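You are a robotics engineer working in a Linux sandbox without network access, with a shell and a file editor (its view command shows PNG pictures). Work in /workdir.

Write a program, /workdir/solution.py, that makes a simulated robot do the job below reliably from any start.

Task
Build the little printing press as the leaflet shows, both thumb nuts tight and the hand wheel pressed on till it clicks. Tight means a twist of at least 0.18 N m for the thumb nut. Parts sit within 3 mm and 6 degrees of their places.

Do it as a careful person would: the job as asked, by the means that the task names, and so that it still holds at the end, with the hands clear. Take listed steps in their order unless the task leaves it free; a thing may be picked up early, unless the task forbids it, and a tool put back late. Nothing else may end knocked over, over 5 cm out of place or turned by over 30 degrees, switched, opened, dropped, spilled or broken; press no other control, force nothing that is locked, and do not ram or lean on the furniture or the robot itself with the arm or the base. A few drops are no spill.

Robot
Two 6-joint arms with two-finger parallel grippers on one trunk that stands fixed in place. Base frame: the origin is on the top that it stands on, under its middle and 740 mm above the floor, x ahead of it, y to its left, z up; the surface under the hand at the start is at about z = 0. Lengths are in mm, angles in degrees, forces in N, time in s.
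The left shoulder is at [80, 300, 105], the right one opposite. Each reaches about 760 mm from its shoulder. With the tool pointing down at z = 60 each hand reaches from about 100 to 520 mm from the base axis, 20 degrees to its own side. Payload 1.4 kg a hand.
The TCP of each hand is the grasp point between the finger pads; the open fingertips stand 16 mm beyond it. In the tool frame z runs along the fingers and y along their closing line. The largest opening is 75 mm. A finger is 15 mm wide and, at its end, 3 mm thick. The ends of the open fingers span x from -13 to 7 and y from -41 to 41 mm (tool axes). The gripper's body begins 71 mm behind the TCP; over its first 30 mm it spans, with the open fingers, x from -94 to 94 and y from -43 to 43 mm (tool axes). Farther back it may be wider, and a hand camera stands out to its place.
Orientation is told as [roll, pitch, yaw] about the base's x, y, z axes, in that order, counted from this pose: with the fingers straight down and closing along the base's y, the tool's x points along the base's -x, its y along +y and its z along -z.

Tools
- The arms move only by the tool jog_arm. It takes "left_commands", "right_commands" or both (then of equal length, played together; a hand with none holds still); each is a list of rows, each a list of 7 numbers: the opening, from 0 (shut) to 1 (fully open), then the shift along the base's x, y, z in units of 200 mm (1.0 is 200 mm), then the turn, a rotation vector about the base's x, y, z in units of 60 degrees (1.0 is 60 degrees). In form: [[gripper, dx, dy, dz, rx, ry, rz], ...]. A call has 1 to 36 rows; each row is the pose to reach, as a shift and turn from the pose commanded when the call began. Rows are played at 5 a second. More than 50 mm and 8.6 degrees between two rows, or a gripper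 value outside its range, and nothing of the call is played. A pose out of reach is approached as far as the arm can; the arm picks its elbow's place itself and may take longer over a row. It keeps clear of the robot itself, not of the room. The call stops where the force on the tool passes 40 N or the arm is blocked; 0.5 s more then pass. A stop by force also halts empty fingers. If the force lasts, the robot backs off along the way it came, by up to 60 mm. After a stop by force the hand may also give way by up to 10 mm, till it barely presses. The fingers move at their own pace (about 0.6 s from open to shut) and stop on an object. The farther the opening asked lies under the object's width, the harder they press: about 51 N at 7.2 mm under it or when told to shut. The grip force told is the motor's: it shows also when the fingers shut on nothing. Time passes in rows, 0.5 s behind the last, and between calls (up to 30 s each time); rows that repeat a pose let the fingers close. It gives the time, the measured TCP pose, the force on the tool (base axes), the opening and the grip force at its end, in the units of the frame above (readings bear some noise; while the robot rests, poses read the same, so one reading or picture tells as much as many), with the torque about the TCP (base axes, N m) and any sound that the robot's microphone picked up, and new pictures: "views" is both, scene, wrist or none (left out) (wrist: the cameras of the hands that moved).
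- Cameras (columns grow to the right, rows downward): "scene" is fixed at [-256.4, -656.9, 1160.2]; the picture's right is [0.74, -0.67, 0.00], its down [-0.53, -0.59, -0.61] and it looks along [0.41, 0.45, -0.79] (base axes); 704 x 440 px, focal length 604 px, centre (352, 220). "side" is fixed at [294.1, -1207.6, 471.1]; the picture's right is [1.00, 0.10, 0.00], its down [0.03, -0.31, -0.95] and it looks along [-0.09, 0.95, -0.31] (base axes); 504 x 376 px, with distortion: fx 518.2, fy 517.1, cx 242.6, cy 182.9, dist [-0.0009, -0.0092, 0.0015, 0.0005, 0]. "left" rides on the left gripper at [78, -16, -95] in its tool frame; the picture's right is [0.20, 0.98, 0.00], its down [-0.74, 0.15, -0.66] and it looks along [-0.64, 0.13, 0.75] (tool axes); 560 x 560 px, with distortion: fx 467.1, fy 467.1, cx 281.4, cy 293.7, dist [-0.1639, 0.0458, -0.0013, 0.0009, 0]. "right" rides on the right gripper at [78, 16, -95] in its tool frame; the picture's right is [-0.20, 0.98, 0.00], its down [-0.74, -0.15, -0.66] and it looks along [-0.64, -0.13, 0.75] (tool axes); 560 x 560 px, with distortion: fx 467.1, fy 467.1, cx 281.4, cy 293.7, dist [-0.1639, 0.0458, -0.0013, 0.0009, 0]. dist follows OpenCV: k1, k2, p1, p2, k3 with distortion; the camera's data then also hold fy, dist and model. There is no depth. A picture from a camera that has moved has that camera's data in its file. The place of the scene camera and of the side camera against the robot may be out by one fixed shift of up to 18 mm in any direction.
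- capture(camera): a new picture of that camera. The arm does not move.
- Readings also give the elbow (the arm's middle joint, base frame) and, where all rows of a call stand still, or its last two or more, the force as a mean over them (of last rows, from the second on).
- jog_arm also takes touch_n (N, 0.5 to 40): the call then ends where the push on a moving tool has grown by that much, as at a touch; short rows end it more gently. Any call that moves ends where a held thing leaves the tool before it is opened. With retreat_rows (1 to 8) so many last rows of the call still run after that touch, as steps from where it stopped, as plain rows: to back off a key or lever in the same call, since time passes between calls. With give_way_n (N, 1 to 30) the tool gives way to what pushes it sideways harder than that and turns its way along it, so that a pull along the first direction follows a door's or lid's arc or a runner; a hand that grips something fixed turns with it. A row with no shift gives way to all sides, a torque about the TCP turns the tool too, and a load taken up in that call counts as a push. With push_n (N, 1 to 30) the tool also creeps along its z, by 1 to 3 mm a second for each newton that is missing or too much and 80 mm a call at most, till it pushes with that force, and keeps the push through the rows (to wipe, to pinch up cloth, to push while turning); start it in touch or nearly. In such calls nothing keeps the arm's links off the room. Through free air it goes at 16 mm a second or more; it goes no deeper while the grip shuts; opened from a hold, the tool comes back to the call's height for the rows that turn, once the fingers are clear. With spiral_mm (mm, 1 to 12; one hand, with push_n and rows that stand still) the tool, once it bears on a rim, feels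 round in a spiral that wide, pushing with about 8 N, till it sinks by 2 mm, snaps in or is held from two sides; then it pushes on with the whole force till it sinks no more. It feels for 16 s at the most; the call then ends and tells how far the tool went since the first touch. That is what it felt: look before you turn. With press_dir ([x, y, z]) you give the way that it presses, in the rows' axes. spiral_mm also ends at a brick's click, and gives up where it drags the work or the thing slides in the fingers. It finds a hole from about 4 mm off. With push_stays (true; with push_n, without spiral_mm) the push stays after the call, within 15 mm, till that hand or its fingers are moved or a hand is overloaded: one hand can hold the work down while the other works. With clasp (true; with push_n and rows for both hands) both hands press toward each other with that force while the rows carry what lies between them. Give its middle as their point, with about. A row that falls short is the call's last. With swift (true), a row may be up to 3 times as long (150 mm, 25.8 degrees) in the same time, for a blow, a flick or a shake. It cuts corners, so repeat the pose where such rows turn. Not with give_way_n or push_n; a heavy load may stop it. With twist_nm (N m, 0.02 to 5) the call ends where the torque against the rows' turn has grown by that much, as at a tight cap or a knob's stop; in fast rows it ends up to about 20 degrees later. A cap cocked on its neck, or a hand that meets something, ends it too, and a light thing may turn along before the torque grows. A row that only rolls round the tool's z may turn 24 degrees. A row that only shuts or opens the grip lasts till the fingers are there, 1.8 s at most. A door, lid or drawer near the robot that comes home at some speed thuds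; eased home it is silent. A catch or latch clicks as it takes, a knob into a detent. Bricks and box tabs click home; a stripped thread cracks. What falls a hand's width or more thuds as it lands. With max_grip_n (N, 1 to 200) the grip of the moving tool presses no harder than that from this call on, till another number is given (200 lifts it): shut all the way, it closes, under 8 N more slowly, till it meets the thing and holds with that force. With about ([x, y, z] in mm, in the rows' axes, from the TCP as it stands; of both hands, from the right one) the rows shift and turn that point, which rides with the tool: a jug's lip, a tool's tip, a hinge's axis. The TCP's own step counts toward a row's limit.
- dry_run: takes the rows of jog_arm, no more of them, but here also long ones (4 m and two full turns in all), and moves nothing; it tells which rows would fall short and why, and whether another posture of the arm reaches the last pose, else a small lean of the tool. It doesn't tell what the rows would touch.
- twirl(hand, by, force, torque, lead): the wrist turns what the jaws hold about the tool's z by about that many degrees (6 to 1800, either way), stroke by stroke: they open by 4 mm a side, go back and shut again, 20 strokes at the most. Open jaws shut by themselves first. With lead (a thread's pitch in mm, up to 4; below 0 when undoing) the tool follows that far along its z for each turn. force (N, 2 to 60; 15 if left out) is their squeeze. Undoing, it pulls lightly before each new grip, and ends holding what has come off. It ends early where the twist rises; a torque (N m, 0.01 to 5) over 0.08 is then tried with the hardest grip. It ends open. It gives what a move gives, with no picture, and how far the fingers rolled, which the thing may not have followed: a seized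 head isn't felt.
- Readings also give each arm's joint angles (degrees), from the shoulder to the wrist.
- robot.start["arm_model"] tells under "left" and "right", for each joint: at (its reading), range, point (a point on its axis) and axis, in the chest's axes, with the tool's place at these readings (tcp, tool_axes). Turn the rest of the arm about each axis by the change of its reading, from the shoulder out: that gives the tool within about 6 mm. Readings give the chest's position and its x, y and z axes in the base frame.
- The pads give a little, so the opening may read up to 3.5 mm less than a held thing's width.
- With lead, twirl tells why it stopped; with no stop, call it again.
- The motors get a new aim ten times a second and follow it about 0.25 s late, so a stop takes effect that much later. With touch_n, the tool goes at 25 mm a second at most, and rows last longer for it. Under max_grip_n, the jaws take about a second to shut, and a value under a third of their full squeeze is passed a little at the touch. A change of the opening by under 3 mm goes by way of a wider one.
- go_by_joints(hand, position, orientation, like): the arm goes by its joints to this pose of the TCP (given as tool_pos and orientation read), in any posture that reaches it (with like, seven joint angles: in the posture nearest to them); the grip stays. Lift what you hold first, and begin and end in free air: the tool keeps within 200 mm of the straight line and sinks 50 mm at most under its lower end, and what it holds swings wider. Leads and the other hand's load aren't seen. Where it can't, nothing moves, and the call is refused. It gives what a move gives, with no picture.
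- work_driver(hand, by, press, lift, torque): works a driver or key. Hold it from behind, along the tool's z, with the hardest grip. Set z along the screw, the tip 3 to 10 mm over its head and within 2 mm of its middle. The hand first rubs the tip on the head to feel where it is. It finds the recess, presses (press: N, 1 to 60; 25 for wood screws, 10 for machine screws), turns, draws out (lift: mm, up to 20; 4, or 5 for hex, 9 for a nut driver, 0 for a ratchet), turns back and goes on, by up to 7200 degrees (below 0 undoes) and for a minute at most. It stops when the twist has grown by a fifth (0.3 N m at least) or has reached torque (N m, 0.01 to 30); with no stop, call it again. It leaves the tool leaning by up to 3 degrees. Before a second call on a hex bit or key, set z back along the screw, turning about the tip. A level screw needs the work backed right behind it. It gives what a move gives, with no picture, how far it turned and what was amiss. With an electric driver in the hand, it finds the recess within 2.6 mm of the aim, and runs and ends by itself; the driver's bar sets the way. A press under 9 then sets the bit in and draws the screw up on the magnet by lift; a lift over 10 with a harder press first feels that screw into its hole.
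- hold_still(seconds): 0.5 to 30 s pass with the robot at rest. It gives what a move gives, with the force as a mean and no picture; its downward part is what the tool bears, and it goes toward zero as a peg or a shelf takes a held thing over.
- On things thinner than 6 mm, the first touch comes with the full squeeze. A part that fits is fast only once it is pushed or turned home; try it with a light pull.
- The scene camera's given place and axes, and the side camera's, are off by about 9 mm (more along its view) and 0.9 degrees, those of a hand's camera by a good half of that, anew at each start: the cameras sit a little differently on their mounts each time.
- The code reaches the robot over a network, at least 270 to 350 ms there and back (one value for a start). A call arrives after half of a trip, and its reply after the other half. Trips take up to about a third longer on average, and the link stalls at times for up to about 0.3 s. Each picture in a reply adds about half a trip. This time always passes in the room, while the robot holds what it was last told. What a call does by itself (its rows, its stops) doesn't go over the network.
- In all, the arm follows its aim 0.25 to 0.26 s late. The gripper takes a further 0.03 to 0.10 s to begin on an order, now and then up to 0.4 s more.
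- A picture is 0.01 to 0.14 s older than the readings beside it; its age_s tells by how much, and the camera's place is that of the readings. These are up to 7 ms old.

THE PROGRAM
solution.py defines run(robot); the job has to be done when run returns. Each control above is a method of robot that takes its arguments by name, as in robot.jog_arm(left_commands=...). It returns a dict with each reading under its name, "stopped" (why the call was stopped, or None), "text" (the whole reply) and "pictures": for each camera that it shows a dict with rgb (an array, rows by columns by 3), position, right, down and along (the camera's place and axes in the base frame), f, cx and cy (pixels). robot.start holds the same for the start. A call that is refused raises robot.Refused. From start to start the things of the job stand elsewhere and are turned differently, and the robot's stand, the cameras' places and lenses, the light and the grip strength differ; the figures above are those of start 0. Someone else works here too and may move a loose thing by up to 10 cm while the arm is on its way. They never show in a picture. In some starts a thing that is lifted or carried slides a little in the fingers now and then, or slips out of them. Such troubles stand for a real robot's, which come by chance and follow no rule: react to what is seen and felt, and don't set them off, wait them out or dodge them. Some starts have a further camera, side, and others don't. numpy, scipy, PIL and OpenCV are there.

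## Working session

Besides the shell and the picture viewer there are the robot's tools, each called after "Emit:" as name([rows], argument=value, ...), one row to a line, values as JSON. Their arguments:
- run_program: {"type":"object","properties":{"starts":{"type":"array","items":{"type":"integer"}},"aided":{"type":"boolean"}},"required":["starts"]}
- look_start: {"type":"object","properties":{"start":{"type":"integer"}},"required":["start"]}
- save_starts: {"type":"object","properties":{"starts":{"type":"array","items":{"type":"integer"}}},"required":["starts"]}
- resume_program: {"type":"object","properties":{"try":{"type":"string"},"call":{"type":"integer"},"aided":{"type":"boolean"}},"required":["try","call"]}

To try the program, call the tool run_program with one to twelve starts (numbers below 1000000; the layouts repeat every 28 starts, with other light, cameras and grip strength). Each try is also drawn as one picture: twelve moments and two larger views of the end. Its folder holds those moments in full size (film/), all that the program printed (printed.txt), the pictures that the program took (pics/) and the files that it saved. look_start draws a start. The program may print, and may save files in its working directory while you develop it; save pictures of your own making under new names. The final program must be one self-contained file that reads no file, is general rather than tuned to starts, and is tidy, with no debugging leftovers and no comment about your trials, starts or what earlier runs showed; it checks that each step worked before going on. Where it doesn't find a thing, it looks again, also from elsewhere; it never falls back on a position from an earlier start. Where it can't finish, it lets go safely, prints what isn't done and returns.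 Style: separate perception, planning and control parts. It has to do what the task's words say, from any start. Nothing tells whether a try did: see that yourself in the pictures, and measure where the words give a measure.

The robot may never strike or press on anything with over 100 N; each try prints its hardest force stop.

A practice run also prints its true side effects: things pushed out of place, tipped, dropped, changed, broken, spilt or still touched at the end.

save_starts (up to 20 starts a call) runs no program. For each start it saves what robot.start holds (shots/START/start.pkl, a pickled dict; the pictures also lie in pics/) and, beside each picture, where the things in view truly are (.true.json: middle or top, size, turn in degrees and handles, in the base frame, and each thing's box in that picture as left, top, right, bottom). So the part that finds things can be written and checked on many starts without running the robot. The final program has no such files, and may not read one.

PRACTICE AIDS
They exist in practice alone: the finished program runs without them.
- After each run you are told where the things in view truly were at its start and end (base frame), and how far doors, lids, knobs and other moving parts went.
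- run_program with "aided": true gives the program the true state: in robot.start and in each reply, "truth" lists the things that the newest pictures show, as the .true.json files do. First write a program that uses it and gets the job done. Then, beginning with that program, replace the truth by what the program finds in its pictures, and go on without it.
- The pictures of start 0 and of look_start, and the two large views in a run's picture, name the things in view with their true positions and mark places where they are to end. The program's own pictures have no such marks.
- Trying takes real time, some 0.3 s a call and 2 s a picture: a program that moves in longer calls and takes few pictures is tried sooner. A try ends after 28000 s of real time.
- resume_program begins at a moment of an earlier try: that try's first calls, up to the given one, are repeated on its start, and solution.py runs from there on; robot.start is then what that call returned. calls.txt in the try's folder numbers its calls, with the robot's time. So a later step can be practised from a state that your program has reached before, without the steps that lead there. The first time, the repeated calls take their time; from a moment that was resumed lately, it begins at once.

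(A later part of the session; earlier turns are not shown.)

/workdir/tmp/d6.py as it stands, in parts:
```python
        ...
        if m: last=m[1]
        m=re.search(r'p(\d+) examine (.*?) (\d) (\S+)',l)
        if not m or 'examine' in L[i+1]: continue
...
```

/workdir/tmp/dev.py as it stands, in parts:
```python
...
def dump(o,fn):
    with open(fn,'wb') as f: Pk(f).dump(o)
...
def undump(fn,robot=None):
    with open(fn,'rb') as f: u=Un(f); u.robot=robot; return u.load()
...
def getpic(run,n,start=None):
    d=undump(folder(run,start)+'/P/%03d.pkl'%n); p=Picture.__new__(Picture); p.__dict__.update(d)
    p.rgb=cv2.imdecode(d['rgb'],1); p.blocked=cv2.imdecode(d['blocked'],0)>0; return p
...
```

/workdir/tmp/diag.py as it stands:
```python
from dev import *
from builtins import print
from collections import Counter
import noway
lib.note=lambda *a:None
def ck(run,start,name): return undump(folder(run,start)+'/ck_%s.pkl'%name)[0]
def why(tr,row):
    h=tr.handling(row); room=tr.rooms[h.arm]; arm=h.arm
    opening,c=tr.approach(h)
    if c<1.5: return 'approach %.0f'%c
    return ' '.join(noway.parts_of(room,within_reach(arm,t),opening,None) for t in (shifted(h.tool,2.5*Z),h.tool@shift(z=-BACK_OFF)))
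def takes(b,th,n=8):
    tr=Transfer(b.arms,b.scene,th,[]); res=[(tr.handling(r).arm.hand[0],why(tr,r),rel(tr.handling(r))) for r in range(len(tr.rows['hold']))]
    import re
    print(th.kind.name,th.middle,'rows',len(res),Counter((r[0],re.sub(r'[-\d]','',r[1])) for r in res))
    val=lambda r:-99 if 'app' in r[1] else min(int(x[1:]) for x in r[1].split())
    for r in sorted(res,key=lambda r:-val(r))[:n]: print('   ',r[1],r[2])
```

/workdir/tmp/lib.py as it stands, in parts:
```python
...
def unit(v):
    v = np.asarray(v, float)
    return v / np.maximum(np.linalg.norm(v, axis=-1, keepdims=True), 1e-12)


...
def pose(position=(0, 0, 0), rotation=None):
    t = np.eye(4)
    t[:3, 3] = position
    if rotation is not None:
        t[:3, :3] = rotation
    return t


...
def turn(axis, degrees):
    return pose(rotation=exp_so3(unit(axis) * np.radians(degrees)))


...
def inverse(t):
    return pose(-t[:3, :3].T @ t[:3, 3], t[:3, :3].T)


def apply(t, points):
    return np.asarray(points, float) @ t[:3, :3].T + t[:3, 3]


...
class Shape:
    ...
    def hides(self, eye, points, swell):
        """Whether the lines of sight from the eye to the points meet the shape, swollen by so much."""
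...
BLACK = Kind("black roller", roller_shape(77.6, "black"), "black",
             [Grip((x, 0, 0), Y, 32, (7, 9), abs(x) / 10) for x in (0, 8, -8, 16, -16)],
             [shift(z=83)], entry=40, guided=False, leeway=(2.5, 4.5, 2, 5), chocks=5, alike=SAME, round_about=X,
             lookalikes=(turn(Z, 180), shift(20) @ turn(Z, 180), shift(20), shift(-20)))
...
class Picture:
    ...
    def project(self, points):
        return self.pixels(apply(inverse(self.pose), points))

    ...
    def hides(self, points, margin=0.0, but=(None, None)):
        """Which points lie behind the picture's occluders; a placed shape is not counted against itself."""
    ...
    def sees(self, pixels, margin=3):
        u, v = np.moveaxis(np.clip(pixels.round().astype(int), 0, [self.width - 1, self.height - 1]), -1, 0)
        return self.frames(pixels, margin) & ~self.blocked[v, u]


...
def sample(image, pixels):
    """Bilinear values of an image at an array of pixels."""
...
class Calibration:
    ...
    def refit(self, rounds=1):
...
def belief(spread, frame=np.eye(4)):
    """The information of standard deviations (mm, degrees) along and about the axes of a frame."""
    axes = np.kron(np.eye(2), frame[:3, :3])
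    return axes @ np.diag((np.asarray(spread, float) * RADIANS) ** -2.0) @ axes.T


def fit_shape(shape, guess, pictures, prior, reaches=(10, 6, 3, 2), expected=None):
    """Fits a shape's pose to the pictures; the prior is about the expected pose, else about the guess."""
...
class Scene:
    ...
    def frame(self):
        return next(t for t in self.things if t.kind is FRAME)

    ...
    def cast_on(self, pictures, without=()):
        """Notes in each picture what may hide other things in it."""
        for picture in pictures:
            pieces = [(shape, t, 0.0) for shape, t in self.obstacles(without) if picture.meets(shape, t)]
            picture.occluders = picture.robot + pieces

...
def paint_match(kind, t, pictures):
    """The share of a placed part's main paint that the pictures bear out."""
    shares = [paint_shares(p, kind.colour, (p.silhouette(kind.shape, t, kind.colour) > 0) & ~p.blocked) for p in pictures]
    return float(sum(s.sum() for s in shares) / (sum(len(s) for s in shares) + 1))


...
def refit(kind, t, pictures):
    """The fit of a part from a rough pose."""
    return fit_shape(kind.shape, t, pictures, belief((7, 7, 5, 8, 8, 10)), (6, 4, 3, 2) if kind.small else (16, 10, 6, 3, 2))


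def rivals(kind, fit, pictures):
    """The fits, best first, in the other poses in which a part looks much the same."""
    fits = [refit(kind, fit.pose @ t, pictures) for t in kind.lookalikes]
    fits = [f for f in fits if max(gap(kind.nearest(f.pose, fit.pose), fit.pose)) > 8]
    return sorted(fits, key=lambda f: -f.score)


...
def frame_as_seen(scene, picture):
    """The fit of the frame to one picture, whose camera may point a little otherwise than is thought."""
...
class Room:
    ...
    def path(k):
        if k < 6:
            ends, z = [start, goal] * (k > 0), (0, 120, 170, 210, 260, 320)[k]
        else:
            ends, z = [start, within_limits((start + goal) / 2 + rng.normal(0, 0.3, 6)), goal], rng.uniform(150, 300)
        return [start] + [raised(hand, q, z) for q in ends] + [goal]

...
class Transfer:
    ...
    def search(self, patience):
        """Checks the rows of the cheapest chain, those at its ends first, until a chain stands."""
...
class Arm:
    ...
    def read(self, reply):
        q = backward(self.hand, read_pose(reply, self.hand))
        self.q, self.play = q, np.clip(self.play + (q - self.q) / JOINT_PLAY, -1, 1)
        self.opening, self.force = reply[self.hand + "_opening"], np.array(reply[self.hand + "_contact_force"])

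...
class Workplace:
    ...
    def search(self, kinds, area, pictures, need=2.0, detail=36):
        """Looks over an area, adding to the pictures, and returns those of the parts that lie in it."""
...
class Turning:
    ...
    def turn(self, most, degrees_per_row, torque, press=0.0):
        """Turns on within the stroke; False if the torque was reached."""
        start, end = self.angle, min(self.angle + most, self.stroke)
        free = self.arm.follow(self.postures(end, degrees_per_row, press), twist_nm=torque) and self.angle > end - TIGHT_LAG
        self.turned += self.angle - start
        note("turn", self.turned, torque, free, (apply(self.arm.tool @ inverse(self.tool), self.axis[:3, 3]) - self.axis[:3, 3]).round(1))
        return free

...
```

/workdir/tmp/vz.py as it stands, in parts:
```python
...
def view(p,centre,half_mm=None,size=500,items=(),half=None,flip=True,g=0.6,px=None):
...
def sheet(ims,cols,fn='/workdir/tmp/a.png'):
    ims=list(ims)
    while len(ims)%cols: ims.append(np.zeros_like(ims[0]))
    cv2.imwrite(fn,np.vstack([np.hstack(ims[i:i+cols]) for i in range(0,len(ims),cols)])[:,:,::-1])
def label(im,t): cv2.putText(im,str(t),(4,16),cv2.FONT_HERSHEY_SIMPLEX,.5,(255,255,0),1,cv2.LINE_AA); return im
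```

```bash
cd /workdir; cat src/p30_calibration.py; ls runs/031_start134 | head -40
```

```text
# =============================================================================
# PERCEPTION: what an arm's readings mean in the world
# =============================================================================
# The world frame lies along the board's grid, near the base frame, with z = 0 on the table.

RADIANS = np.r_[1, 1, 1, [np.pi / 180] * 3]
JOINT_PLAY = np.radians(0.15)
SLACK_TORQUES = np.array([1, 0.5, 0.8, 0.17, 0.15, 1])      # N m: the loads that take up the gears' slack


def carried(frame, target):
    """How shifts and turns (degrees) along the axes of a frame displace a target pose."""
    r = frame[:3, :3]
    lever = np.cross(r.T, target[:3, 3] - frame[:3, 3]).T
    return np.block([[r, lever], [np.zeros((3, 3)), r]]) * RADIANS


def strains(links, play):
    """What each joint's error goes with: nothing, its load, the side that the load is on, and its last motion."""
    torques = gravity_torques(links)
    return np.stack([np.ones(6), torques, np.tanh(torques / SLACK_TORQUES), np.ones(6) * play])


@dataclass
class Sighting:
    """A camera pose measured on the grid, with the joint readings that belong to it."""
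    q: np.ndarray
    play: np.ndarray
    pose: np.ndarray
    noise: np.ndarray


class Calibration:
    """The base pose, the joints' zeros, sag, slack and play, and the camera mount of one arm."""

    BASE, ZERO, JOINTS, MOUNT = slice(0, 6), slice(6, 12), slice(6, 30), slice(30, 36)
    MEAN = np.ravel([[0, 0, 0, 0, -0.8, 0],
                     [0, 0, 0, 0, 0, 0],
                     [0, 0.04, 0.04, 0.18, 0.27, 0],
                     [0, 0.28, 0, 0.12, 0.14, 0],
                     [-0.1, -0.02, -0.01, -0.01, -0.02, -0.01],
                     [0, 0, 0, 0, 0, 0]])
    SPREAD = np.ravel([[40, 40, 2.5, 0.3, 0.5, 4],
                       [0.01, 0.7, 0.7, 3.5, 2, 3],
                       [0.001, 0.03, 0.03, 0.1, 0.15, 0.001],
                       [0.001, 0.12, 0.02, 0.06, 0.05, 0.001],
                       [0.05, 0.03, 0.03, 0.03, 0.03, 0.03],
                       [3.5, 3.5, 9, 0.4, 0.4, 0.4]])
    SCATTER = np.diag((np.r_[[0.35] * 3, [0.07] * 3] * RADIANS) ** 2)

    def __init__(self, hand, nominal_mount):
        self.hand, self.nominal_mount = hand, nominal_mount
        self.finger_sighting = None
        self.forget()

    def forget(self):
        self.values, self.covariance, self.sightings = self.MEAN.copy(), np.diag(self.SPREAD ** 2), []

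    @property
    def base(self):
        foot = pose(arm_base(self.hand))
        return foot @ twist(self.values[self.BASE] * RADIANS) @ inverse(foot)

    @property
    def mount(self):
        return self.nominal_mount @ twist(self.values[self.MOUNT] * RADIANS)

    def joint_errors(self, q, play):
        return np.radians((self.values[self.JOINTS].reshape(4, 6) * strains(link_poses(self.hand, q), play)).sum(0))

    def links(self, q, play=0.0):
        """The true poses of the links at the joint readings q."""
        return self.base @ np.array(link_poses(self.hand, q + self.joint_errors(q, play)))

    def tool(self, q, play=0.0):
        return self.links(q, play)[-1] @ pose(TCP_OFFSET)

    def joints(self, tool):
        """The joint readings at which the tool has this true pose (or these, roughly)."""
        q = backward(self.hand, inverse(self.base) @ tool)
        if q.ndim > 1 or np.isnan(q).any():
            return q - np.radians(self.values[self.ZERO])
        return q - self.joint_errors(q - np.radians(self.values[self.ZERO]), 0.0)

    def camera(self, q, play):
        """The camera's pose and its slopes by the calibration's values."""
        links = self.links(q, play)
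        camera = links[-1] @ pose(TCP_OFFSET) @ self.mount
        joints = np.stack([carried(link, camera)[:, 3:] @ axis for link, axis in zip(links, JOINT_AXES)], 1)
        foot = carried(pose(apply(self.base, arm_base(self.hand))), camera)
        return camera, np.hstack([foot, *(joints * strain for strain in strains(links, play)), carried(camera, camera)])

    def refit(self, rounds=1):
        for _ in range(rounds):
            normal, pull = np.diag(self.SPREAD ** -2.0), (self.MEAN - self.values) / self.SPREAD ** 2
            for s in self.sightings:
                camera, slopes = self.camera(s.q, s.play)
                miss, weight = difference(camera, s.pose), np.linalg.inv(s.noise + self.SCATTER)
                if len(self.sightings) > 6:
                    weight = weight / (1 + miss @ weight @ miss / 40)
                normal += slopes.T @ weight @ slopes
                pull += slopes.T @ weight @ miss
            if self.finger_sighting is not None:
                mount, weight = self.finger_sighting
                slopes = carried(self.mount, self.mount)
                normal[self.MOUNT, self.MOUNT] += slopes.T @ weight @ slopes
                pull[self.MOUNT] += slopes.T @ weight @ difference(self.mount, mount)
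            self.covariance = np.linalg.inv(normal)
            self.values = self.values + self.covariance @ pull

    def sight(self, picture, q, play):
        """Measures the camera's pose on the grid, up to whole squares; None if too little of it shows."""
        camera, slopes = self.camera(q, play)
        doubt = np.sqrt(np.diag(slopes @ self.covariance @ slopes.T))
        found = locate_on_grid(grid_line_points(picture), shift(z=-BOARD_TOP) @ camera, doubt[:3].max() > 3)
        if found is None:
            return None
        return Sighting(q, play, shift(z=BOARD_TOP) @ found[0], np.linalg.inv(found[1] + 1e-6 * np.eye(6)))

    def learn(self, sighting):
        """Takes the sighting in if, moved by whole squares, it agrees with what is known."""
        camera, slopes = self.camera(sighting.q, sighting.play)
        weight = np.linalg.inv(slopes @ self.covariance @ slopes.T + sighting.noise + self.SCATTER)
        nearest = np.round((camera - sighting.pose)[:2, 3] / GRID_PITCH)
        options = [shift(*(nearest + step) * GRID_PITCH) @ sighting.pose
                   for step in itertools.product((-1, 0, 1), repeat=2)]
        surprise = [difference(camera, t) @ weight @ difference(camera, t) for t in options]
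        if min(surprise) > 60:
            return False
        sighting.pose = options[int(np.argmin(surprise))]
        self.sightings = self.sightings[:16] + self.sightings[16:][-40:] + [sighting]
        self.refit(3 if len(self.sightings) < 6 else 1)
        return True

    def learn_afresh(self, sightings):
        """Starts from the one sighting that most of the others agree with."""
        def start_from(first):
            self.forget()
            return sum(self.learn(s) for s in sorted(sightings, key=lambda s: np.abs(s.q - first.q).sum()))

        counts = []
        for first in sightings:
            counts.append(start_from(first))
            if counts[-1] >= 0.8 * len(sightings):
                return
        if counts:
            start_from(sightings[int(np.argmax(counts))])

    def move_world(self, squares):
        for s in self.sightings:
            s.pose = shift(*squares * GRID_PITCH) @ s.pose
        self.values[:2] += squares * GRID_PITCH
        self.refit(2)

    def best_pose(self, q, play, sighting):
        """The camera's pose from the readings and the grid together."""
        camera = self.camera(q, play)[0]
        if not any(sighting is s for s in self.sightings):
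            return camera
        gain = self.SCATTER @ np.linalg.inv(self.SCATTER + sighting.noise)
        return displaced(camera, gain @ difference(camera, sighting.pose))


def tie_together(left, right, start):
    """Shifts the right arm's world by whole squares so that both arms agree on it."""
    read = [read_pose(start, c.hand) for c in (left, right)]
    true = [c.tool(backward(c.hand, t))[:3, 3] for c, t in zip((left, right), read)]
    yaw = (left.values[5] + right.values[5]) / 2
    expected = true[0] + apply(turn(Z, yaw), read[1][:3, 3] - read[0][:3, 3])
    right.move_world(np.round((expected - true[1])[:2] / GRID_PITCH))
P
calls.txt
ck_bed0.pkl
ck_black0.pkl
ck_brass0.pkl
ck_brass1.pkl
ck_bridge0.pkl
ck_felt0.pkl
ck_hand0.pkl
ck_steel0.pkl
ck_stock.pkl
ck_thumb0.pkl
ck_thumb1.pkl
ck_white0.pkl
ck_white1.pkl
dev.txt
film
film.png
log.pkl
pics
printed.txt
solution.py
```

```bash
cd /workdir; grep -n -B8 -A25 '!!' runs/031_start134/dev.txt | cut -c1-170 | head -70; echo ------; grep -n -B12 -A22 '!!' runs/031_start150/dev.txt | cut -c1-170 | head -80
```

```text
28-[91 92/732s]  p36 in hand 0.78 229 [-0.1 -0.   0.1 -0.1 -0.   0.1] 18.7
29-[91 92/732s]  p36 frame 0.73 544 [ 0.1 -0.   0.2  0.   0.  -0. ]
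30-[94 92/740s]  p37 in hand 0.8 230 [ 0.  -0.  -0.1  0.   0.   0.1] 18.7
31-[94 92/741s]  p37 frame 0.72 502 [ 0.1 -0.1  0.3  0.   0.   0. ]
32-[99 93/757s]  p37 tap [0. 0. 0.] 2.1 -5.5 [-0.2 -0.5  0. ]
33-[100 93/768s]  p37 release 18.41 [-0.  -0.2  0. ]
34-[108 95/794s]  p39 examine brass bearing 2 0.61 132 [ -0.   -0.1  25.4 168.5  30.7  -0.5]
35-[108 95/794s]  p39 sits [ 1.9 -0.1  2.6] 171.3
36:[108 95/794s]   !! the brass bearing is not in its place
37-[108 95/794s] PRINT Setback with the brass bearing: the brass bearing is not in its place.
38-[112 96/804s]  p41 examine frame 2 0.67 1609 [-0.1 -0.1 -0.1  0.1 -0.1 -0. ]
39-[116 98/818s]  p43 examine brass bearing 2 0.79 306 [ -0.3  -0.2 -25.2 -32.1 176.4 -13.6]
40-[116 98/818s]  p43 sits [ 0.3 -0.4  0.2] 0.16
41-[116 98/818s] DONE brass0 [ 0.7 -0.8  0.4] rss 408
42-[116 98/818s] CK brass0 call 116
43-[116 98/818s] BEGIN brass1
44-[121 105/842s]  p45 examine brass bearing 2 0.22 627 [-0.3 -0.3  0.1 -0.2 -0.4  0.2]
45-[136 110/895s]  p51 spot [234.3  34.4  16. ] 0 [('brass bearing', np.float64(0.75)), ('thumb nut', np.float64(0.5))]
46-[140 113/911s]  p53 examine brass bearing 2 0.68 635 [-0.4  0.2  0.1  0.3  1.   0.1]
47-[140 113/912s]  p53 plan ['l tcp[232.  34.  28.] lean7 w19 q[-49.   9. 117.  52.  -4. -74.] g[-0.  2. 22.]', 'l tcp[402. 126.  51.] lean7 w19 q[-19.  23.  92.  58.  -1
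48-[144 114/921s]  p54 pregrasp 0.77 349 [ 0.1  0.2 -0.2  0.5 -0.4  0.3]
49-[151 114/932s]  p54 closed 18.6 19 [ 0.2  0.5 -0.5  0.2 -0.1  0. ]
50-[154 114/939s]  p55 in hand 0.76 238 [ 0.1  0.6 -0.6 -0.5  0.1  0.3] 18.6
51-[154 114/939s]  p55 plan ['l tcp[402. 125.  51.] lean8 w19 q[-19.  23.  93.  58.  -1. -39.] g[-0.  2. 21.]']
52-[156 115/950s]  p56 in hand 0.74 238 [ 0.1 -0.1 -0.1  0.   0.1  0.1] 18.6
53-[156 115/951s]  p56 frame 0.71 659 [ 0.1 -0.3  0.1 -0.1 -0.   0. ]
54-[160 115/961s]  p57 in hand 0.76 238 [-0.1  0.   0.1 -0.1  0.   0.1] 18.6
55-[160 115/961s]  p57 frame 0.72 609 [-0.5 -0.5  0.1 -0.1  0.  -0.1]
56-[163 116/972s]  p57 tap [0. 0. 0.] 2.2 -5.2 [ 0.  -0.2  0. ]
57-[164 116/979s]  p57 release 25.77 [ 0.3 -0.   0. ]
58-[172 119/1006s]  p59 examine brass bearing 2 0.8 366 [  -0.1   -0.4    0.1    0.    -0.  -179.8]
59-[172 119/1006s]  p59 sits [ 0.4 -0.2  0.1] 0.23
60-[172 119/1006s] DONE brass1 [ 0.1 -0.4  0.4] rss 409
61-[172 119/1007s] CK brass1 call 172
------
135-[333 153/1464s]  p86 in hand 0.62 164 [ 0.4  0.   0.1 -0.1  0.8 -0.1] 31.0
136-[333 153/1464s]  p86 plan ['l tcp[250.  83.  97.] lean8 w32 q[-42.  10.  99.  61.  -3. -13.] g[10. -0. -9.]']
137-[335 154/1475s]  p87 in hand 0.69 170 [ 0.1 -0.  -0.1 -0.1  0.1 -0. ] 31.0
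138-[335 154/1475s]  p87 frame 0.71 179 [ 0.1  0.3  0.  -0.  -0.1  0.1]
139-[340 154/1484s]  p88 in hand 0.7 175 [-0.  -0.   0.1 -0.1 -0.1  0.1] 31.0
140-[340 154/1485s]  p88 frame 0.68 206 [ 0.2  0.4  0.2 -0.  -0.1  0.1]
141-[343 154/1493s]  p89 in hand 0.65 121 [-0.1 -0.  -0.3 -0.   0.6 -0.3] 31.0
142-[343 155/1493s]  p89 frame 0.67 297 [ 0.1 -0.1  0.  -0.  -0.1  0.1]
143-[349 155/1504s]  p89 set [0. 0. 0.] 0.8 [ 0.1 -0.5  0. ]
144-[349 155/1504s]  p89 release 0.8 [ 0.1 -0.5  0. ]
145-[357 157/1531s]  p91 examine black roller 2 0.78 359 [  -0.6   -0.5    0.1  -89.4 -156.     6.4]
146-[357 157/1531s]  p91 sits [-19.8   0.7   0.1] 179.78
147:[357 157/1531s]   !! the black roller is not in its place
148-[357 157/1531s] PRINT Setback with the black roller: the black roller is not in its place.
149-[361 158/1542s]  p93 examine frame 2 0.74 957 [ 0.1 -0.  -0.  -0.1 -0.1 -0.1]
150-[365 160/1553s]  p95 examine black roller 2 0.77 357 [  0.1  -0.    0.  119.4 -68.8   0.2]
151-[365 160/1553s]  p95 sits [-19.9   0.7   0.1] 179.77
152-[365 160/1555s]  p95 plan ['r tcp[261.  74.  97.] lean20 w32 q[ 56.  31.  71.  68. -16. -98.] g[ 4.  0. -8.]', 'r tcp[255.  78.  97.] lean21 w32 q[57. 28. 76. 61. 14.
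153-[370 162/1574s]  p96 pregrasp 0.88 131 [-0.1 -0.1  0.2  0.1  0.1 -0.1]
154-[378 162/1585s]  p96 closed 30.8 32 [ 0.1 -0.2  0.1  0.2 -0.  -0.4]
155-[379 162/1590s]  p96 pull 8.77
156-[383 162/1600s]  p97 in hand 0.79 167 [-0.6  0.3  0.4 -0.1  0.6 -0.1] 30.8
157-[383 162/1600s]  p97 plan ['r tcp[254.  78.  97.] lean21 w32 q[57. 28. 76. 61. 14. 83.] g[ 4. -0. -9.]']
158-[386 163/1625s]  p98 in hand 0.82 167 [ 0.1 -0.  -0.1  0.  -0.1  0.1] 30.8
159-[386 163/1625s]  p98 frame 0.73 176 [ 0.3  0.4  0.2  0.1  0.  -0. ]
160-[390 164/1632s]  p99 in hand 0.82 167 [-0.1 -0.   0.1 -0.  -0.2 -0. ] 30.8
161-[390 164/1632s]  p99 frame 0.7 233 [ 0.2  0.2  0.3  0.1 -0.1 -0. ]
162-[392 164/1637s]  p100 in hand 0.82 101 [ 1.7  0.1 -1.   0.  -0.7 -0.2] 30.8
163-[392 164/1638s]  p100 frame 0.59 323 [-0.2  0.8  0.1  0.2  0.   0.1]
164-[397 164/1647s]  p100 set [0. 0. 0.] 1.18 [ 0.1 -0.3  0. ]
165-[397 164/1647s]  p100 release 1.18 [ 0.1 -0.3  0. ]
166-[405 167/1674s]  p102 examine black roller 2 0.78 366 [  0.   -1.    0.  143.6 -81.3  -0.1]
167-[405 167/1674s]  p102 sits [-0.5  0.9  0. ] 0.47
168-[405 167/1674s] DONE black0 [-0.2  0.5  0. ] rss 406
169-[405 167/1674s] CK black0 call 405
```

```bash
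cd /workdir; grep -n 'STOCK' runs/031_start150/dev.txt | cut -c1-600; sed -n 122,136p runs/031_start150/dev.txt | cut -c1-220; cat tmp/vz.py
```

```text
21:[67 90/653s] STOCK frame[ 0.1 -0.4 -0.1  0.2] bridg[1.7 0.2 0.8 0.2] felt [-0.8 -0.   0.6  1. ] hand [ 2.2 -0.5  0.2  0.3] thumb[ 2.2  0.2 -0.2  2.8] brass[ 0.5  0.5 -0.2  1.1] thumb[ 0.8 -0.8  0.1  2.2] brass[-0.1  0.1 -0.3  1. ] bed[-2.  -0.3 -0.2  6. ] black[ 1.2 -1.4 -0.5  0.4] steel[-1.  -1.  -0.4  0.5] white[ 1.5 -1.2  0.4  1.7] white[ 1.9  0.4 -0.1  0.3]
[301 144/1377s]  p80 in hand 0.9 111 [-0.  -0.1 -0.2  0.  -0.   0. ] 54.6
[301 144/1377s]  p80 frame 0.69 237 [ 0.   0.1  0.   0.2  0.  -0.3]
[306 144/1386s]  p80 set [0. 0. 0.] 5.25 [ 0.1 -0.2  0. ]
[306 144/1386s]  p80 release 5.25 [ 0.1 -0.2  0. ]
[314 146/1406s]  p82 examine felt pad 2 0.92 316 [   0.1   -0.4    0.5   -0.5   -0.3 -180. ]
[314 146/1406s]  p82 sits [-0.6  0.5  0.5] 0.22
[314 146/1406s] DONE felt0 [0. 0. 0.] rss 406
[314 146/1406s] CK felt0 call 314
[314 146/1406s] BEGIN black0
[321 150/1430s]  p84 examine black roller 2 0.74 364 [   0.1   -0.     0.1   -5.9    0.6 -179.7]
[321 152/1432s]  p84 plan ['l tcp[ 196. -139.   30.] lean9 w32 q[-70.  50.  54.  65.  -3.  19.] g[10.  0. -9.]', 'l tcp[250.  83.  97.] lean7 w32 q[-42.  11.  98.  62.  -3. -13.] g[10.  0. -9.]']
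[325 153/1448s]  p85 pregrasp 0.63 206 [-0.1 -0.  -0.  -0.5 -0.1 -0.1]
[330 153/1456s]  p85 closed 31.0 32 [ 0.3 -0.3 -0.1 -0.1 -0.1 -0.1]
[333 153/1464s]  p86 in hand 0.62 164 [ 0.4  0.   0.1 -0.1  0.8 -0.1] 31.0
[333 153/1464s]  p86 plan ['l tcp[250.  83.  97.] lean8 w32 q[-42.  10.  99.  61.  -3. -13.] g[10. -0. -9.]']
import sys,pickle,time; sys.path.insert(0,'/workdir/tmp')
from lib import *
np.set_printoptions(precision=2,suppress=True,linewidth=200)
def load(run): return pickle.load(open(f'/workdir/tmp/P_{run}.pkl','rb'))
def bright(im,g=0.6): return (255*(im/255.)**g).astype(np.uint8)
def view(p,centre,half_mm=None,size=500,items=(),half=None,flip=True,g=0.6,px=None):
    u,v=p.project(np.array(centre,float)) if px is None else px
    if half is None: half=half_mm*467/np.linalg.norm(np.array(centre)-p.pose[:3,3])
    s=size/2/half*(-1 if flip else 1)
    M=np.array([[s,0,size/2-s*u],[0,s,size/2-s*v]])
    im=cv2.warpAffine(bright(p.rgb,g),M,(size,size),flags=cv2.INTER_CUBIC)
    for shape,t in items:
        o=outline(shape,t,p)
        for (a,b),c in zip(o.pixels@M[:,:2].T+M[:,2],o.contour):
            cv2.circle(im,(int(a*16),int(b*16)),14,(255,0,255) if c else (0,255,0),-1,cv2.LINE_AA,4)
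    return im
def sheet(ims,cols,fn='/workdir/tmp/a.png'):
    ims=list(ims)
    while len(ims)%cols: ims.append(np.zeros_like(ims[0]))
    cv2.imwrite(fn,np.vstack([np.hstack(ims[i:i+cols]) for i in range(0,len(ims),cols)])[:,:,::-1])
def label(im,t): cv2.putText(im,str(t),(4,16),cv2.FONT_HERSHEY_SIMPLEX,.5,(255,255,0),1,cv2.LINE_AA); return im
```

```bash
cd /workdir; export OMP_NUM_THREADS=1; cat > tmp/e1.py <<'E'
import sys; sys.path.insert(0,'/workdir/tmp')
from diag import *
from vz import *
from builtins import print
b=ck(31,150,'felt0'); th=[t for t in b.scene.things if t.kind is BLACK][0]
ps=[getpic(31,n,150) for n in (83,84,85)]
b.scene.cast_on(ps,[th])
ims=[]
for nm,t in (('orig',th.pose),('flip',th.pose@turn(Z,180))):
    f=refit(BLACK,t,ps[:2]); print(nm,f.score,f.support,[round(fit_shape(BLACK.shape,f.pose,[p],belief((.3,)*6),(2,)).score,2) for p in ps])
    for p in ps: ims.append(label(view(p,th.middle,100,size=450,items=[(BLACK.shape,f.pose)]),nm))
sheet(ims,3)
E
python3 tmp/e1.py
```

```text
orig 0.6792109445799464 406 [0.64, 0.8, 0.62]
flip 0.7264004739765858 365 [0.69, 0.78, 0.63]
```

View /workdir/tmp/a.png

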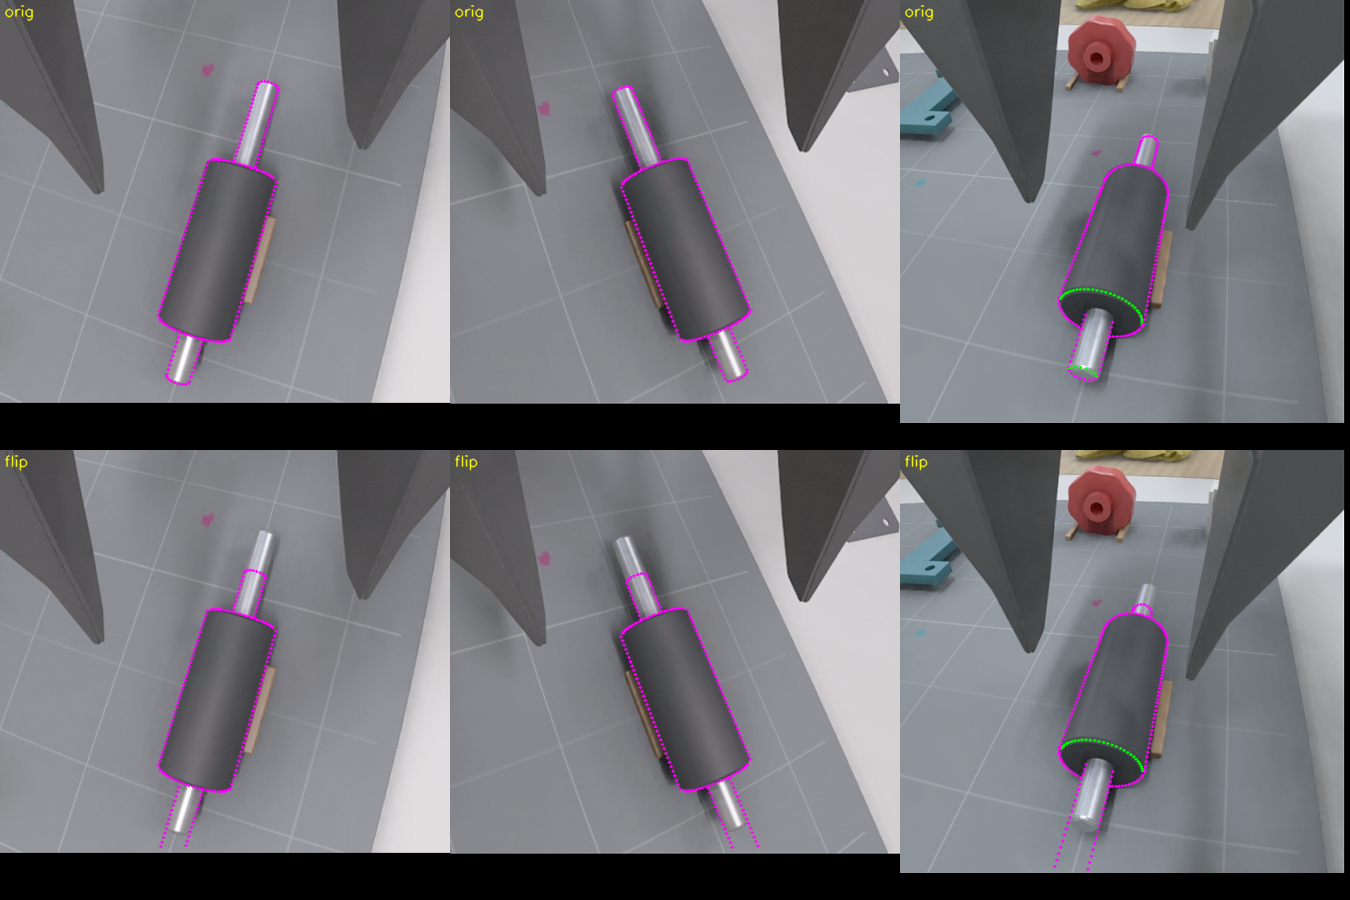

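```bash
cd /workdir; export OMP_NUM_THREADS=1; cat > tmp/e2.py <<'E'
import sys,re,glob; sys.path.insert(0,'/workdir/tmp')
from diag import *
from builtins import print
order='stock brass0 brass1 steel0 bed0 felt0 black0 white0 white1 bridge0 thumb0 thumb1 hand0'.split()
data=[]
for run in (29,31):
  for f in sorted(glob.glob('/workdir/runs/%03d_start*'%run)):
    st=int(f.split('start')[-1]); L=open(f+'/dev.txt').read().split('\n')
    for name in ('brass0','brass1','black0','white0','white1','hand0'):
        if not os.path.exists(f+'/ck_%s.pkl'%name): continue
        i=[k for k,l in enumerate(L) if 'BEGIN '+name in l][0]; j=[k for k,l in enumerate(L) if 'DONE '+name in l][0]
        b0=ck(run,st,order[order.index(name)-1]); b1=ck(run,st,name)
        k=b1.scene.things.index(b1.done[-1]); kn=b1.done[-1].kind.name
        ex=[(n,re.search(r'p(\d+) examine '+kn+r' (\d+)',L[n])) for n in range(i,j)]; ex=[(n,int(m[1]),int(m[2])) for n,m in ex if m]
        for tag,b,e in (('lying',b0,ex[0]),('seat',b1,ex[-1])):
            th=b.scene.things[k]
            ps=[getpic(run,n,st) for n in range(e[1]-e[2]+1,e[1]+1)]; b.scene.cast_on(ps,[th])
            if tag=='seat':
                for p in ps: p.pose=b.scene.frame.pose@inverse(frame_as_seen(b.scene,p).pose)@p.pose
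            fit=refit(th.kind,th.pose,ps)
            if fit.score<0.42: continue
            rv=rivals(th.kind,fit,ps)
            data.append((run,st,name,tag,[p.num for p in ps],fit,rv))
            if rv:
                r=rv[0]; s=lambda f,c:(f.score-c)*f.support
                print(run,st,name,tag,'%.2f/%d %.2f/%d lead %.2f'%(fit.score,fit.support,r.score,r.support,fit.score-r.score),' '.join('%.2f'%((s(fit,c)-max(s(r,c) for r in rv))/fit.support) for c in (.15,.3,.4)))
dump(data,'/workdir/tmp/e2.pkl')
E
python3 tmp/e2.py > tmp/e2.txt 2>&1; for k in brass black white hand; do for t in lying seat; do echo $k $t $(grep $k tmp/e2.txt | grep -c $t); grep $k tmp/e2.txt | grep $t | sort -k8 -g | head -4; done; done; tail -2 tmp/e2.txt
```

```text
brass lying 37
29 101 brass1 lying 0.56/744 0.52/552 lead 0.04 0.14 0.10 0.07
29 100 brass0 lying 0.57/509 0.51/423 lead 0.05 0.12 0.09 0.07
31 156 brass1 lying 0.57/580 0.50/463 lead 0.06 0.14 0.10 0.08
29 103 brass1 lying 0.62/595 0.54/466 lead 0.08 0.16 0.13 0.11
brass seat 39
31 156 brass0 seat 0.72/332 0.64/290 lead 0.08 0.15 0.13 0.11
29 79 brass1 seat 0.72/407 0.63/366 lead 0.09 0.14 0.12 0.11
31 136 brass1 seat 0.76/332 0.65/314 lead 0.10 0.13 0.12 0.12
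29 103 brass0 seat 0.77/358 0.66/295 lead 0.11 0.20 0.18 0.16
black lying 18
31 150 black0 lying 0.68/406 0.73/367 lead -0.05 0.00 -0.01 -0.02
31 140 black0 lying 0.74/406 0.75/359 lead -0.01 0.06 0.04 0.03
31 143 black0 lying 0.71/404 0.71/362 lead -0.00 0.06 0.04 0.03
31 136 black0 lying 0.61/417 0.60/399 lead 0.01 0.03 0.02 0.02
black seat 18
31 137 black0 seat 0.80/362 0.79/320 lead 0.00 0.08 0.06 0.05
31 136 black0 seat 0.76/366 0.75/337 lead 0.01 0.06 0.05 0.04
31 124 black0 seat 0.77/370 0.74/344 lead 0.03 0.08 0.06 0.06
31 133 black0 seat 0.79/372 0.77/347 lead 0.03 0.07 0.06 0.05
white lying 35
31 145 white1 lying 0.54/561 0.50/583 lead 0.03 0.02 0.03 0.03
29 91 white1 lying 0.60/429 0.54/506 lead 0.06 -0.01 0.02 0.04
31 124 white1 lying 0.66/562 0.57/648 lead 0.09 0.03 0.05 0.06
29 103 white0 lying 0.76/371 0.65/443 lead 0.11 0.01 0.04 0.06
white seat 35
29 100 white1 seat 0.72/448 0.59/525 lead 0.13 0.05 0.08 0.10
29 103 white1 seat 0.76/310 0.62/383 lead 0.13 0.02 0.06 0.08
29 100 white0 seat 0.78/403 0.65/462 lead 0.14 0.07 0.09 0.10
31 136 white1 seat 0.85/351 0.71/399 lead 0.14 0.06 0.08 0.09
hand lying 15
29 79 hand0 lying 0.64/382 0.63/345 lead 0.00 0.05 0.04 0.03
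31 150 hand0 lying 0.54/448 0.48/457 lead 0.06 0.05 0.06 0.06
31 124 hand0 lying 0.60/388 0.52/447 lead 0.07 0.02 0.04 0.05
29 101 hand0 lying 0.60/387 0.52/445 lead 0.08 0.03 0.05 0.07
hand seat 15
31 156 hand0 seat 0.57/356 0.54/391 lead 0.03 -0.01 0.01 0.02
29 79 hand0 seat 0.61/253 0.57/247 lead 0.04 0.05 0.05 0.05
29 91 hand0 seat 0.60/346 0.55/328 lead 0.05 0.07 0.06 0.05
29 101 hand0 seat 0.53/605 0.47/643 lead 0.06 0.04 0.05 0.06
31 156 hand0 lying 0.68/351 0.56/384 lead 0.12 0.08 0.10 0.11
31 156 hand0 seat 0.57/356 0.54/391 lead 0.03 -0.01 0.01 0.02
```

```bash
cd /workdir; export OMP_NUM_THREADS=1; cat > tmp/e3.py <<'E'
import sys,re,glob; sys.path.insert(0,'/workdir/tmp')
from diag import *
from builtins import print
order='stock brass0 brass1 steel0 bed0 felt0 black0 white0 white1 bridge0 thumb0 thumb1 hand0'.split()
data=undump('/workdir/tmp/e2.pkl')
def sheen(t,p):
    axis=apply(t,[(x,0,0) for x in np.arange(61,75,1.0)])
    across=unit(np.cross(t[:3,0],p.pose[:3,3]-axis[0]))
    pts=axis[:,None]+np.arange(-4.5,4.6,0.5)[:,None]*across
    px=p.project(pts); free=p.sees(px).all(1)&~p.hides(axis,2.0,(BLACK.shape,t))
    if free.sum()<3: return np.nan
    return np.ptp(np.median(sample(p.log,px[free]).mean(-1),0))
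for run,st,name,tag,nums,fit,rv in data:
    if name not in('black0','hand0') or not rv: continue
    b=ck(run,st,name if tag=='seat' else order[order.index(name)-1]); kind=BLACK if name=='black0' else WHEEL
    th=[t for t in b.scene.things if t.kind is kind][0]
    ps=[getpic(run,n,st) for n in nums]; b.scene.cast_on(ps,[th])
    if tag=='seat':
        for p in ps: p.pose=b.scene.frame.pose@inverse(frame_as_seen(b.scene,p).pose)@p.pose
    if kind is BLACK: print(run,st,tag,np.array([sheen(fit.pose,p) for p in ps]).round(2),np.array([sheen(fit.pose@turn(Z,180),p) for p in ps]).round(2))
    else: print(run,st,'wheel',tag,'lead %.2f paint %.2f %.2f'%(fit.score-rv[0].score,paint_match(kind,fit.pose,ps),paint_match(kind,rv[0].pose,ps)))
E
python3 tmp/e3.py | sort -k3,4 ; grep -n -A42 'def plan_views' src/p6*.py | cut -d- -f3- | cut -c1-160
```

```text
31 124 lying [0.82 1.13] [0.19 0.18]
31 134 lying [0.91 0.97] [0.14 0.03]
29 86 lying [0.96 1.22] [0.13 0.04]
29 91 lying [0.96 0.92] [0.12 0.03]
31 136 lying [0.96 0.67] [ nan 0.17]
29 79 lying [0.98 0.76] [0.11 0.01]
31 145 lying [0.98 0.87] [0.14 0.13]
31 143 lying [1.02 0.97] [0.1  0.02]
31 133 lying [1.03 1.2 ] [0.14 0.07]
31 139 lying [1.07 0.95] [0.17 0.14]
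31 137 lying [1.08 0.8 ] [0.12 0.03]
29 100 lying [1.15 1.19] [0.15 0.1 ]
29 82 lying [1.16 0.61] [0.22 0.09]
29 103 lying [1.18 1.17] [ nan 0.07]
31 156 lying [1.19 1.16] [ nan 0.11]
31 150 lying [1.22 0.97] [0.12 0.01]
29 101 lying [1.38 0.77] [0.15 0.38]
31 140 lying [1.46 0.95] [ nan 0.04]
31 156 seat [ nan 0.39] [0.31  nan]
31 145 seat [0.59 0.84] [0.01  nan]
29 91 seat [0.71 1.32] [0.01  nan]
31 133 seat [0.72 1.01] [ nan 0.97]
29 79 seat [0.74 0.78] [0.04 0.25]
29 82 seat [0.83  nan] [0.07 0.34]
31 134 seat [0.83 1.22] [0.07  nan]
29 103 seat [0.86  nan] [0.01  nan]
29 101 seat [0.9  1.22] [0.02  nan]
31 139 seat [0.91 1.05] [0.09  nan]
29 86 seat [0.95 1.23] [0.2 nan]
31 140 seat [0.97 0.97] [0.03  nan]
31 150 seat [0.97 1.06] [0.01  nan]
31 143 seat [1.05 1.29] [0.04  nan]
31 124 seat [1.07  nan] [0.02  nan]
31 137 seat [1.15 1.23] [nan nan]
29 100 seat [1.16 1.23] [0.15  nan]
31 136 seat [1.16  nan] [nan 0.1]
29 101 wheel lying lead 0.08 paint 0.90 0.84
29 103 wheel lying lead 0.10 paint 0.94 0.84
29 79 wheel lying lead 0.00 paint 0.94 0.90
29 82 wheel lying lead 0.08 paint 0.92 0.89
29 91 wheel lying lead 0.10 paint 0.95 0.89
31 124 wheel lying lead 0.07 paint 0.92 0.88
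31 134 wheel lying lead 0.09 paint 0.96 0.85
31 136 wheel lying lead 0.08 paint 0.95 0.89
31 137 wheel lying lead 0.09 paint 0.95 0.84
31 139 wheel lying lead 0.09 paint 0.92 0.87
31 140 wheel lying lead 0.09 paint 0.93 0.85
31 143 wheel lying lead 0.09 paint 0.93 0.86
31 145 wheel lying lead 0.11 paint 0.92 0.87
31 150 wheel lying lead 0.06 paint 0.94 0.93
31 156 wheel lying lead 0.12 paint 0.94 0.88
29 101 wheel seat lead 0.06 paint 0.85 0.85
29 103 wheel seat lead 0.10 paint 0.60 0.58
29 79 wheel seat lead 0.04 paint 0.52 0.50
29 82 wheel seat lead 0.08 paint 0.73 0.73
29 91 wheel seat lead 0.05 paint 0.75 0.73
31 124 wheel seat lead 0.08 paint 0.91 0.89
31 134 wheel seat lead 0.10 paint 0.93 0.89
31 136 wheel seat lead 0.07 paint 0.93 0.88
31 137 wheel seat lead 0.06 paint 0.94 0.89
31 139 wheel seat lead 0.08 paint 0.93 0.90
31 140 wheel seat lead 0.08 paint 0.92 0.88
31 143 wheel seat lead 0.11 paint 0.91 0.89
31 145 wheel seat lead 0.10 paint 0.84 0.81
31 150 wheel seat lead 0.13 paint 0.91 0.85
31 156 wheel seat lead 0.03 paint 0.73 0.72
src/p60_clearance.py:232:def plan_views(room, point, distances, direction=Z, shun=(), lowest=0.0, see=None):
    """Postures, the best first, from which the hand's camera shows a point clear of the fingers.

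    The camera should lie toward direction from the point and away from the directions in shun;
    the TCP stays above lowest; most of the points in see must be in plain sight.
    """
    arm, mount = room.arm, room.arm.calibration.mount
    rotations = np.tile(tool_orientations(), (len(distances), 1, 1))
    ranges = np.repeat(distances, len(tool_orientations()))
    toward_camera = -rotations @ mount[:3, :3] @ unit((0, -0.24, 1))
    tools = np.tile(np.eye(4), (len(rotations), 1, 1))
    tools[:, :3, :3], tools[:, :3, 3] = rotations, point + toward_camera * ranges[:, None] - rotations @ mount[:3, 3]
    postures = arm.calibration.joints(tools)
    cost = reach_cost(arm, tools) + 6 * (1 - toward_camera @ unit(direction)) + 2.5 * np.abs(np.log(ranges / distances[0]))
    cost += 0.25 * np.nan_to_num(np.abs(postures - arm.q).sum(1))
    for earlier in shun:
        cost += 4 * np.exp((toward_camera @ unit(earlier) - 1) / 0.12)
    cost[(tools[:, 2, 3] < lowest) | (toward_camera[:, 2] < 0.3)] = np.inf
    order = np.argsort(cost)[:np.isfinite(cost).sum()]
    for point in HAND_TIPS:
        order = order[~room.obstacles.crowd(tools[order, :3, :3] @ point + tools[order, :3, 3], 15)]
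    in_sight = (k for k in order if see is None or room.hides(apply(tools[k], mount[:3, 3]), see).mean() < 0.3)
    for k in itertools.islice(in_sight, 300):
        if all(room.clearance(postures[k], opening, arm.carried, 16) > 15 for opening in (MAX_OPENING, arm.opening)):
            yield postures[k], float(cost[k])
```

```bash
cd /workdir; cat tmp/d21.py; echo ----; cat tmp/d22.py; echo; grep -n -A32 'BEGIN bed0' runs/031_start132/dev.txt | cut -c1-150
```

```text
from diag import *
from multiprocessing import Pool
import re,glob
KIND={'bed':BED,'bra':BRASS,'whi':WHITE,'bri':BRIDGE,'thu':NUT,'han':WHEEL,'ste':STEEL,'bla':BLACK,'fel':PAD}
def held_pics(run,st,name):
    cur=None; out=[]; tapped=False
    for l in open(folder(run,st)+'/dev.txt'):
        m=re.search(r'BEGIN (\w+)',l)
        if m: cur=m[1]; tapped=False
        if ' tap ' in l or ' set ' in l or 'release' in l: tapped=True
        m=re.search(r'p(\d+) in hand (\S+)',l)
        if m and cur and cur.startswith(name) and not tapped: out.append((int(m[1]),float(m[2])))
    return out
def one(a):
    run,st,name=a; kind=KIND[name]; out='%d '%st
    for n,s in held_pics(run,st,name)[:3]:
        p=getpic(run,n,st); p.occluders=[]
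        t=p.tool@p.held[-1][1]; p.occluders=[(sh,p.tool@tt,1.0) for sh,tt in p.held[:2]]
        prior=belief(IN_HAND,p.tool); f0=fit_shape(kind.shape,t,[p],prior); best=f0
        ray=unit(p.tool[:3,3]-p.pose[:3,3])
        for d,a in itertools.product((-5,-2.5,0,2.5,5),(-4,0,4)):
            g=pose(d*ray)@p.tool@turn(Y,a)@inverse(p.tool)@t
            f=fit_shape(kind.shape,g,[p],belief((3,.4,3,.7,5,.7),p.tool),(5,3,2),t)
            if f.score>best.score: best=f
        d=difference(inverse(p.tool)@f0.pose,inverse(p.tool)@best.pose)/RADIANS
        out+=' | p%d %.2f>%.2f %s'%(n,f0.score,best.score,d[[0,2,4]].round(1))
    return out
if __name__=='__main__':
    jobs=[(int(f.split('/')[-1][:3]),int(f.split('start')[-1]),sys.argv[1]) for f in sorted(glob.glob('/workdir/runs/03[01]_*'))]
    with Pool(2) as P:
        for o in P.imap(one,jobs): print(o)
----
from d21 import *
def one(a):
    run,st,name=a; kind=KIND[name]; out=[]
    for k,(n,s) in enumerate(held_pics(run,st,name)):
        p=getpic(run,n,st)
        if len(p.held)<3 or p.held[-1][0] is not kind.shape: continue
        t=p.tool@p.held[-1][1]; p.occluders=[(sh,p.tool@tt,1.0) for sh,tt in p.held[:2]]
        prior=belief(IN_HAND,p.tool); f0=fit_shape(kind.shape,t,[p],prior); best=f0
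        ray=unit(p.tool[:3,3]-p.pose[:3,3])
        for d,a in itertools.product((-5,-2.5,0,2.5,5),(-4,0,4)):
            g=pose(d*ray)@p.tool@turn(Y,a)@inverse(p.tool)@t
            f=fit_shape(kind.shape,g,[p],belief((3,.4,3,.7,5,.7),p.tool),(5,3,2),t)
            if f.score>best.score: best=f
        mid=pose(kind.middle)
        d=difference(inverse(p.tool)@f0.pose@mid,inverse(p.tool)@best.pose@mid)/RADIANS
        e=difference(inverse(p.tool)@t@mid,inverse(p.tool)@best.pose@mid)/RADIANS
        out.append((st,n,k,f0.score,best.score,*d,*e))
    return out
if __name__=='__main__':
  for name in sys.argv[1:]:
    jobs=[(int(f.split('/')[-1][:3]),int(f.split('start')[-1]),name) for f in sorted(glob.glob('/workdir/runs/031_*'))]
    with Pool(2) as P: R=np.array(sum(P.map(one,jobs),[]))
    g=R[:,4]-R[:,3]; dd=np.linalg.norm(R[:,5:8],axis=1)
    print(name,len(R),'score %.2f'%np.median(R[:,3]),'gain>.05: %d'%(g>.05).sum(),'moved>1.5: %d'%(dd>1.5).sum(),'both %d'%((g>.05)&(dd>1.5)).sum())
    F=R[R[:,2]==0]; print('  first: best-expected mean',F[:,11:].mean(0).round(1),'sd',F[:,11:].std(0).round(1))
    for r in R[(g>.05)&(dd>1.5)][:5]: print('   ',r[:3].astype(int),r[3:5],r[5:11].round(1))

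83:[188 122/1025s] BEGIN bed0
84-[192 123/1042s]  p60 examine bed 2 0.69 676 [ 0.4  0.3 -0.3 -0.8  1.1 -0.2]
85-[192 124/1043s]  p60 plan ['l tcp[271. 580.  30.] lean4 w12 q[49. 29. 89. 66.  2. 15.] g[-2. 89. 24.]', 'l tcp[192. 170.  87.] lean8 w12 q[-41. -13
86-[195 124/1052s]  p61 pregrasp 0.67 189 [ 1.5  1.8 -0.1 -0.2  0.8  0.2]
87-[201 124/1063s]  p61 closed 11.6 12 [-0.4  0.4 -0.2 -0.1  0.   0.2]
88-[204 124/1071s]  p62 in hand 0.65 128 [-0.4 -0.   1.1  0.4 -1.1  0.3] 11.6
89-[204 124/1071s]  p62 plan ['l tcp[192. 170.  88.] lean6 w12 q[-41. -12. 123.  69.  -5. -48.] g[-3. 89. 25.]']
90-[207 125/1087s]  p63 in hand 0.64 131 [-0.   0.5  0.5  0.3 -0.1  0.4] 11.6
91-[207 125/1087s]  p63 frame 0.68 94 [-0.1  0.1  0.1  0.   0.   0.2]
92-[213 126/1108s]  p64 in hand 0.63 129 [ 1.2 -0.5 -3.5  1.2  0.3 -1.3] 12.3
93-[213 126/1108s]  p64 frame 0.7 130 [-0.4  0.3 -0.3  0.1 -0.   0.1]
94-[219 126/1137s]  p64 tap [0. 0. 0.] 2.7 -33.3 [ 7.6 13.3  0. ]
95-[225 127/1158s]  p65 in hand 0.55 108 [ 0.9  0.1  0.3 -2.4 -0.9  0.2] 11.8
96-[225 127/1158s]  p65 frame 0.8 117 [-0.5 -0.   0.2  0.1  0.1  0.1]
97-[231 127/1178s]  p65 set [0. 0. 0.] 3.51 [ 0.1 -2.   0. ]
98-[237 127/1197s]  p65 set [-0.   1.2  0. ] 2.83 [ 1.2 -1.2  0. ]
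99-[243 127/1217s]  p65 set [-0.8  1.9  0. ] 2.28 [-0.1  0.8  0. ]
100-[243 127/1217s]  p65 release 2.28 [-0.1  0.8  0. ]
101-[251 132/1249s]  p67 examine bed 2 0.15 437 [-3.2  2.1 50.3 -0.  -4.1 -0.2]
102-[266 141/1304s]  p74 spot [128.  211.7  16. ] 0 [('bed', np.float64(0.0))]
103-[266 141/1304s]  p74 spot [140.  283.7  16. ] 0 [('bed', np.float64(0.0))]
104-[266 143/1307s]  p74 spot [ 36.  143.7  16. ] 0 [('bed', np.float64(0.0))]
105-[266 144/1309s]  p74 spot [176.  203.7  16. ] 0 [('bed', np.float64(0.0))]
106-[266 145/1310s]  p74 spot [184.  251.7  16. ] 0 [('bed', np.float64(0.0))]
107-[266 147/1312s]  p74 spot [112.  111.7  16. ] 0 [('bed', np.float64(0.0))]
108-[266 148/1314s]  p74 spot [212.   95.7  16. ] 0 [('bed', np.float64(0.0))]
109-[266 150/1317s]  p74 spot [128.   31.7  16. ] 0 [('bed', np.float64(0.0))]
110-[266 152/1320s]  p74 spot [128.  211.7  16. ] 1 [('bed', np.float64(0.0))]
111-[266 152/1322s]  p74 spot [140.  283.7  16. ] 1 [('bed', np.float64(0.0))]
112-[266 154/1326s]  p74 spot [ 36.  143.7  16. ] 1 [('bed', np.float64(0.0))]
113-[266 155/1329s]  p74 spot [176.  203.7  16. ] 1 [('bed', np.float64(0.0))]
114-[266 157/1332s]  p74 spot [184.  251.7  16. ] 1 [('bed', np.float64(0.0))]
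115-[266 159/1337s]  p74 spot [112.  111.7  16. ] 1 [('bed', np.float64(0.0))]
```

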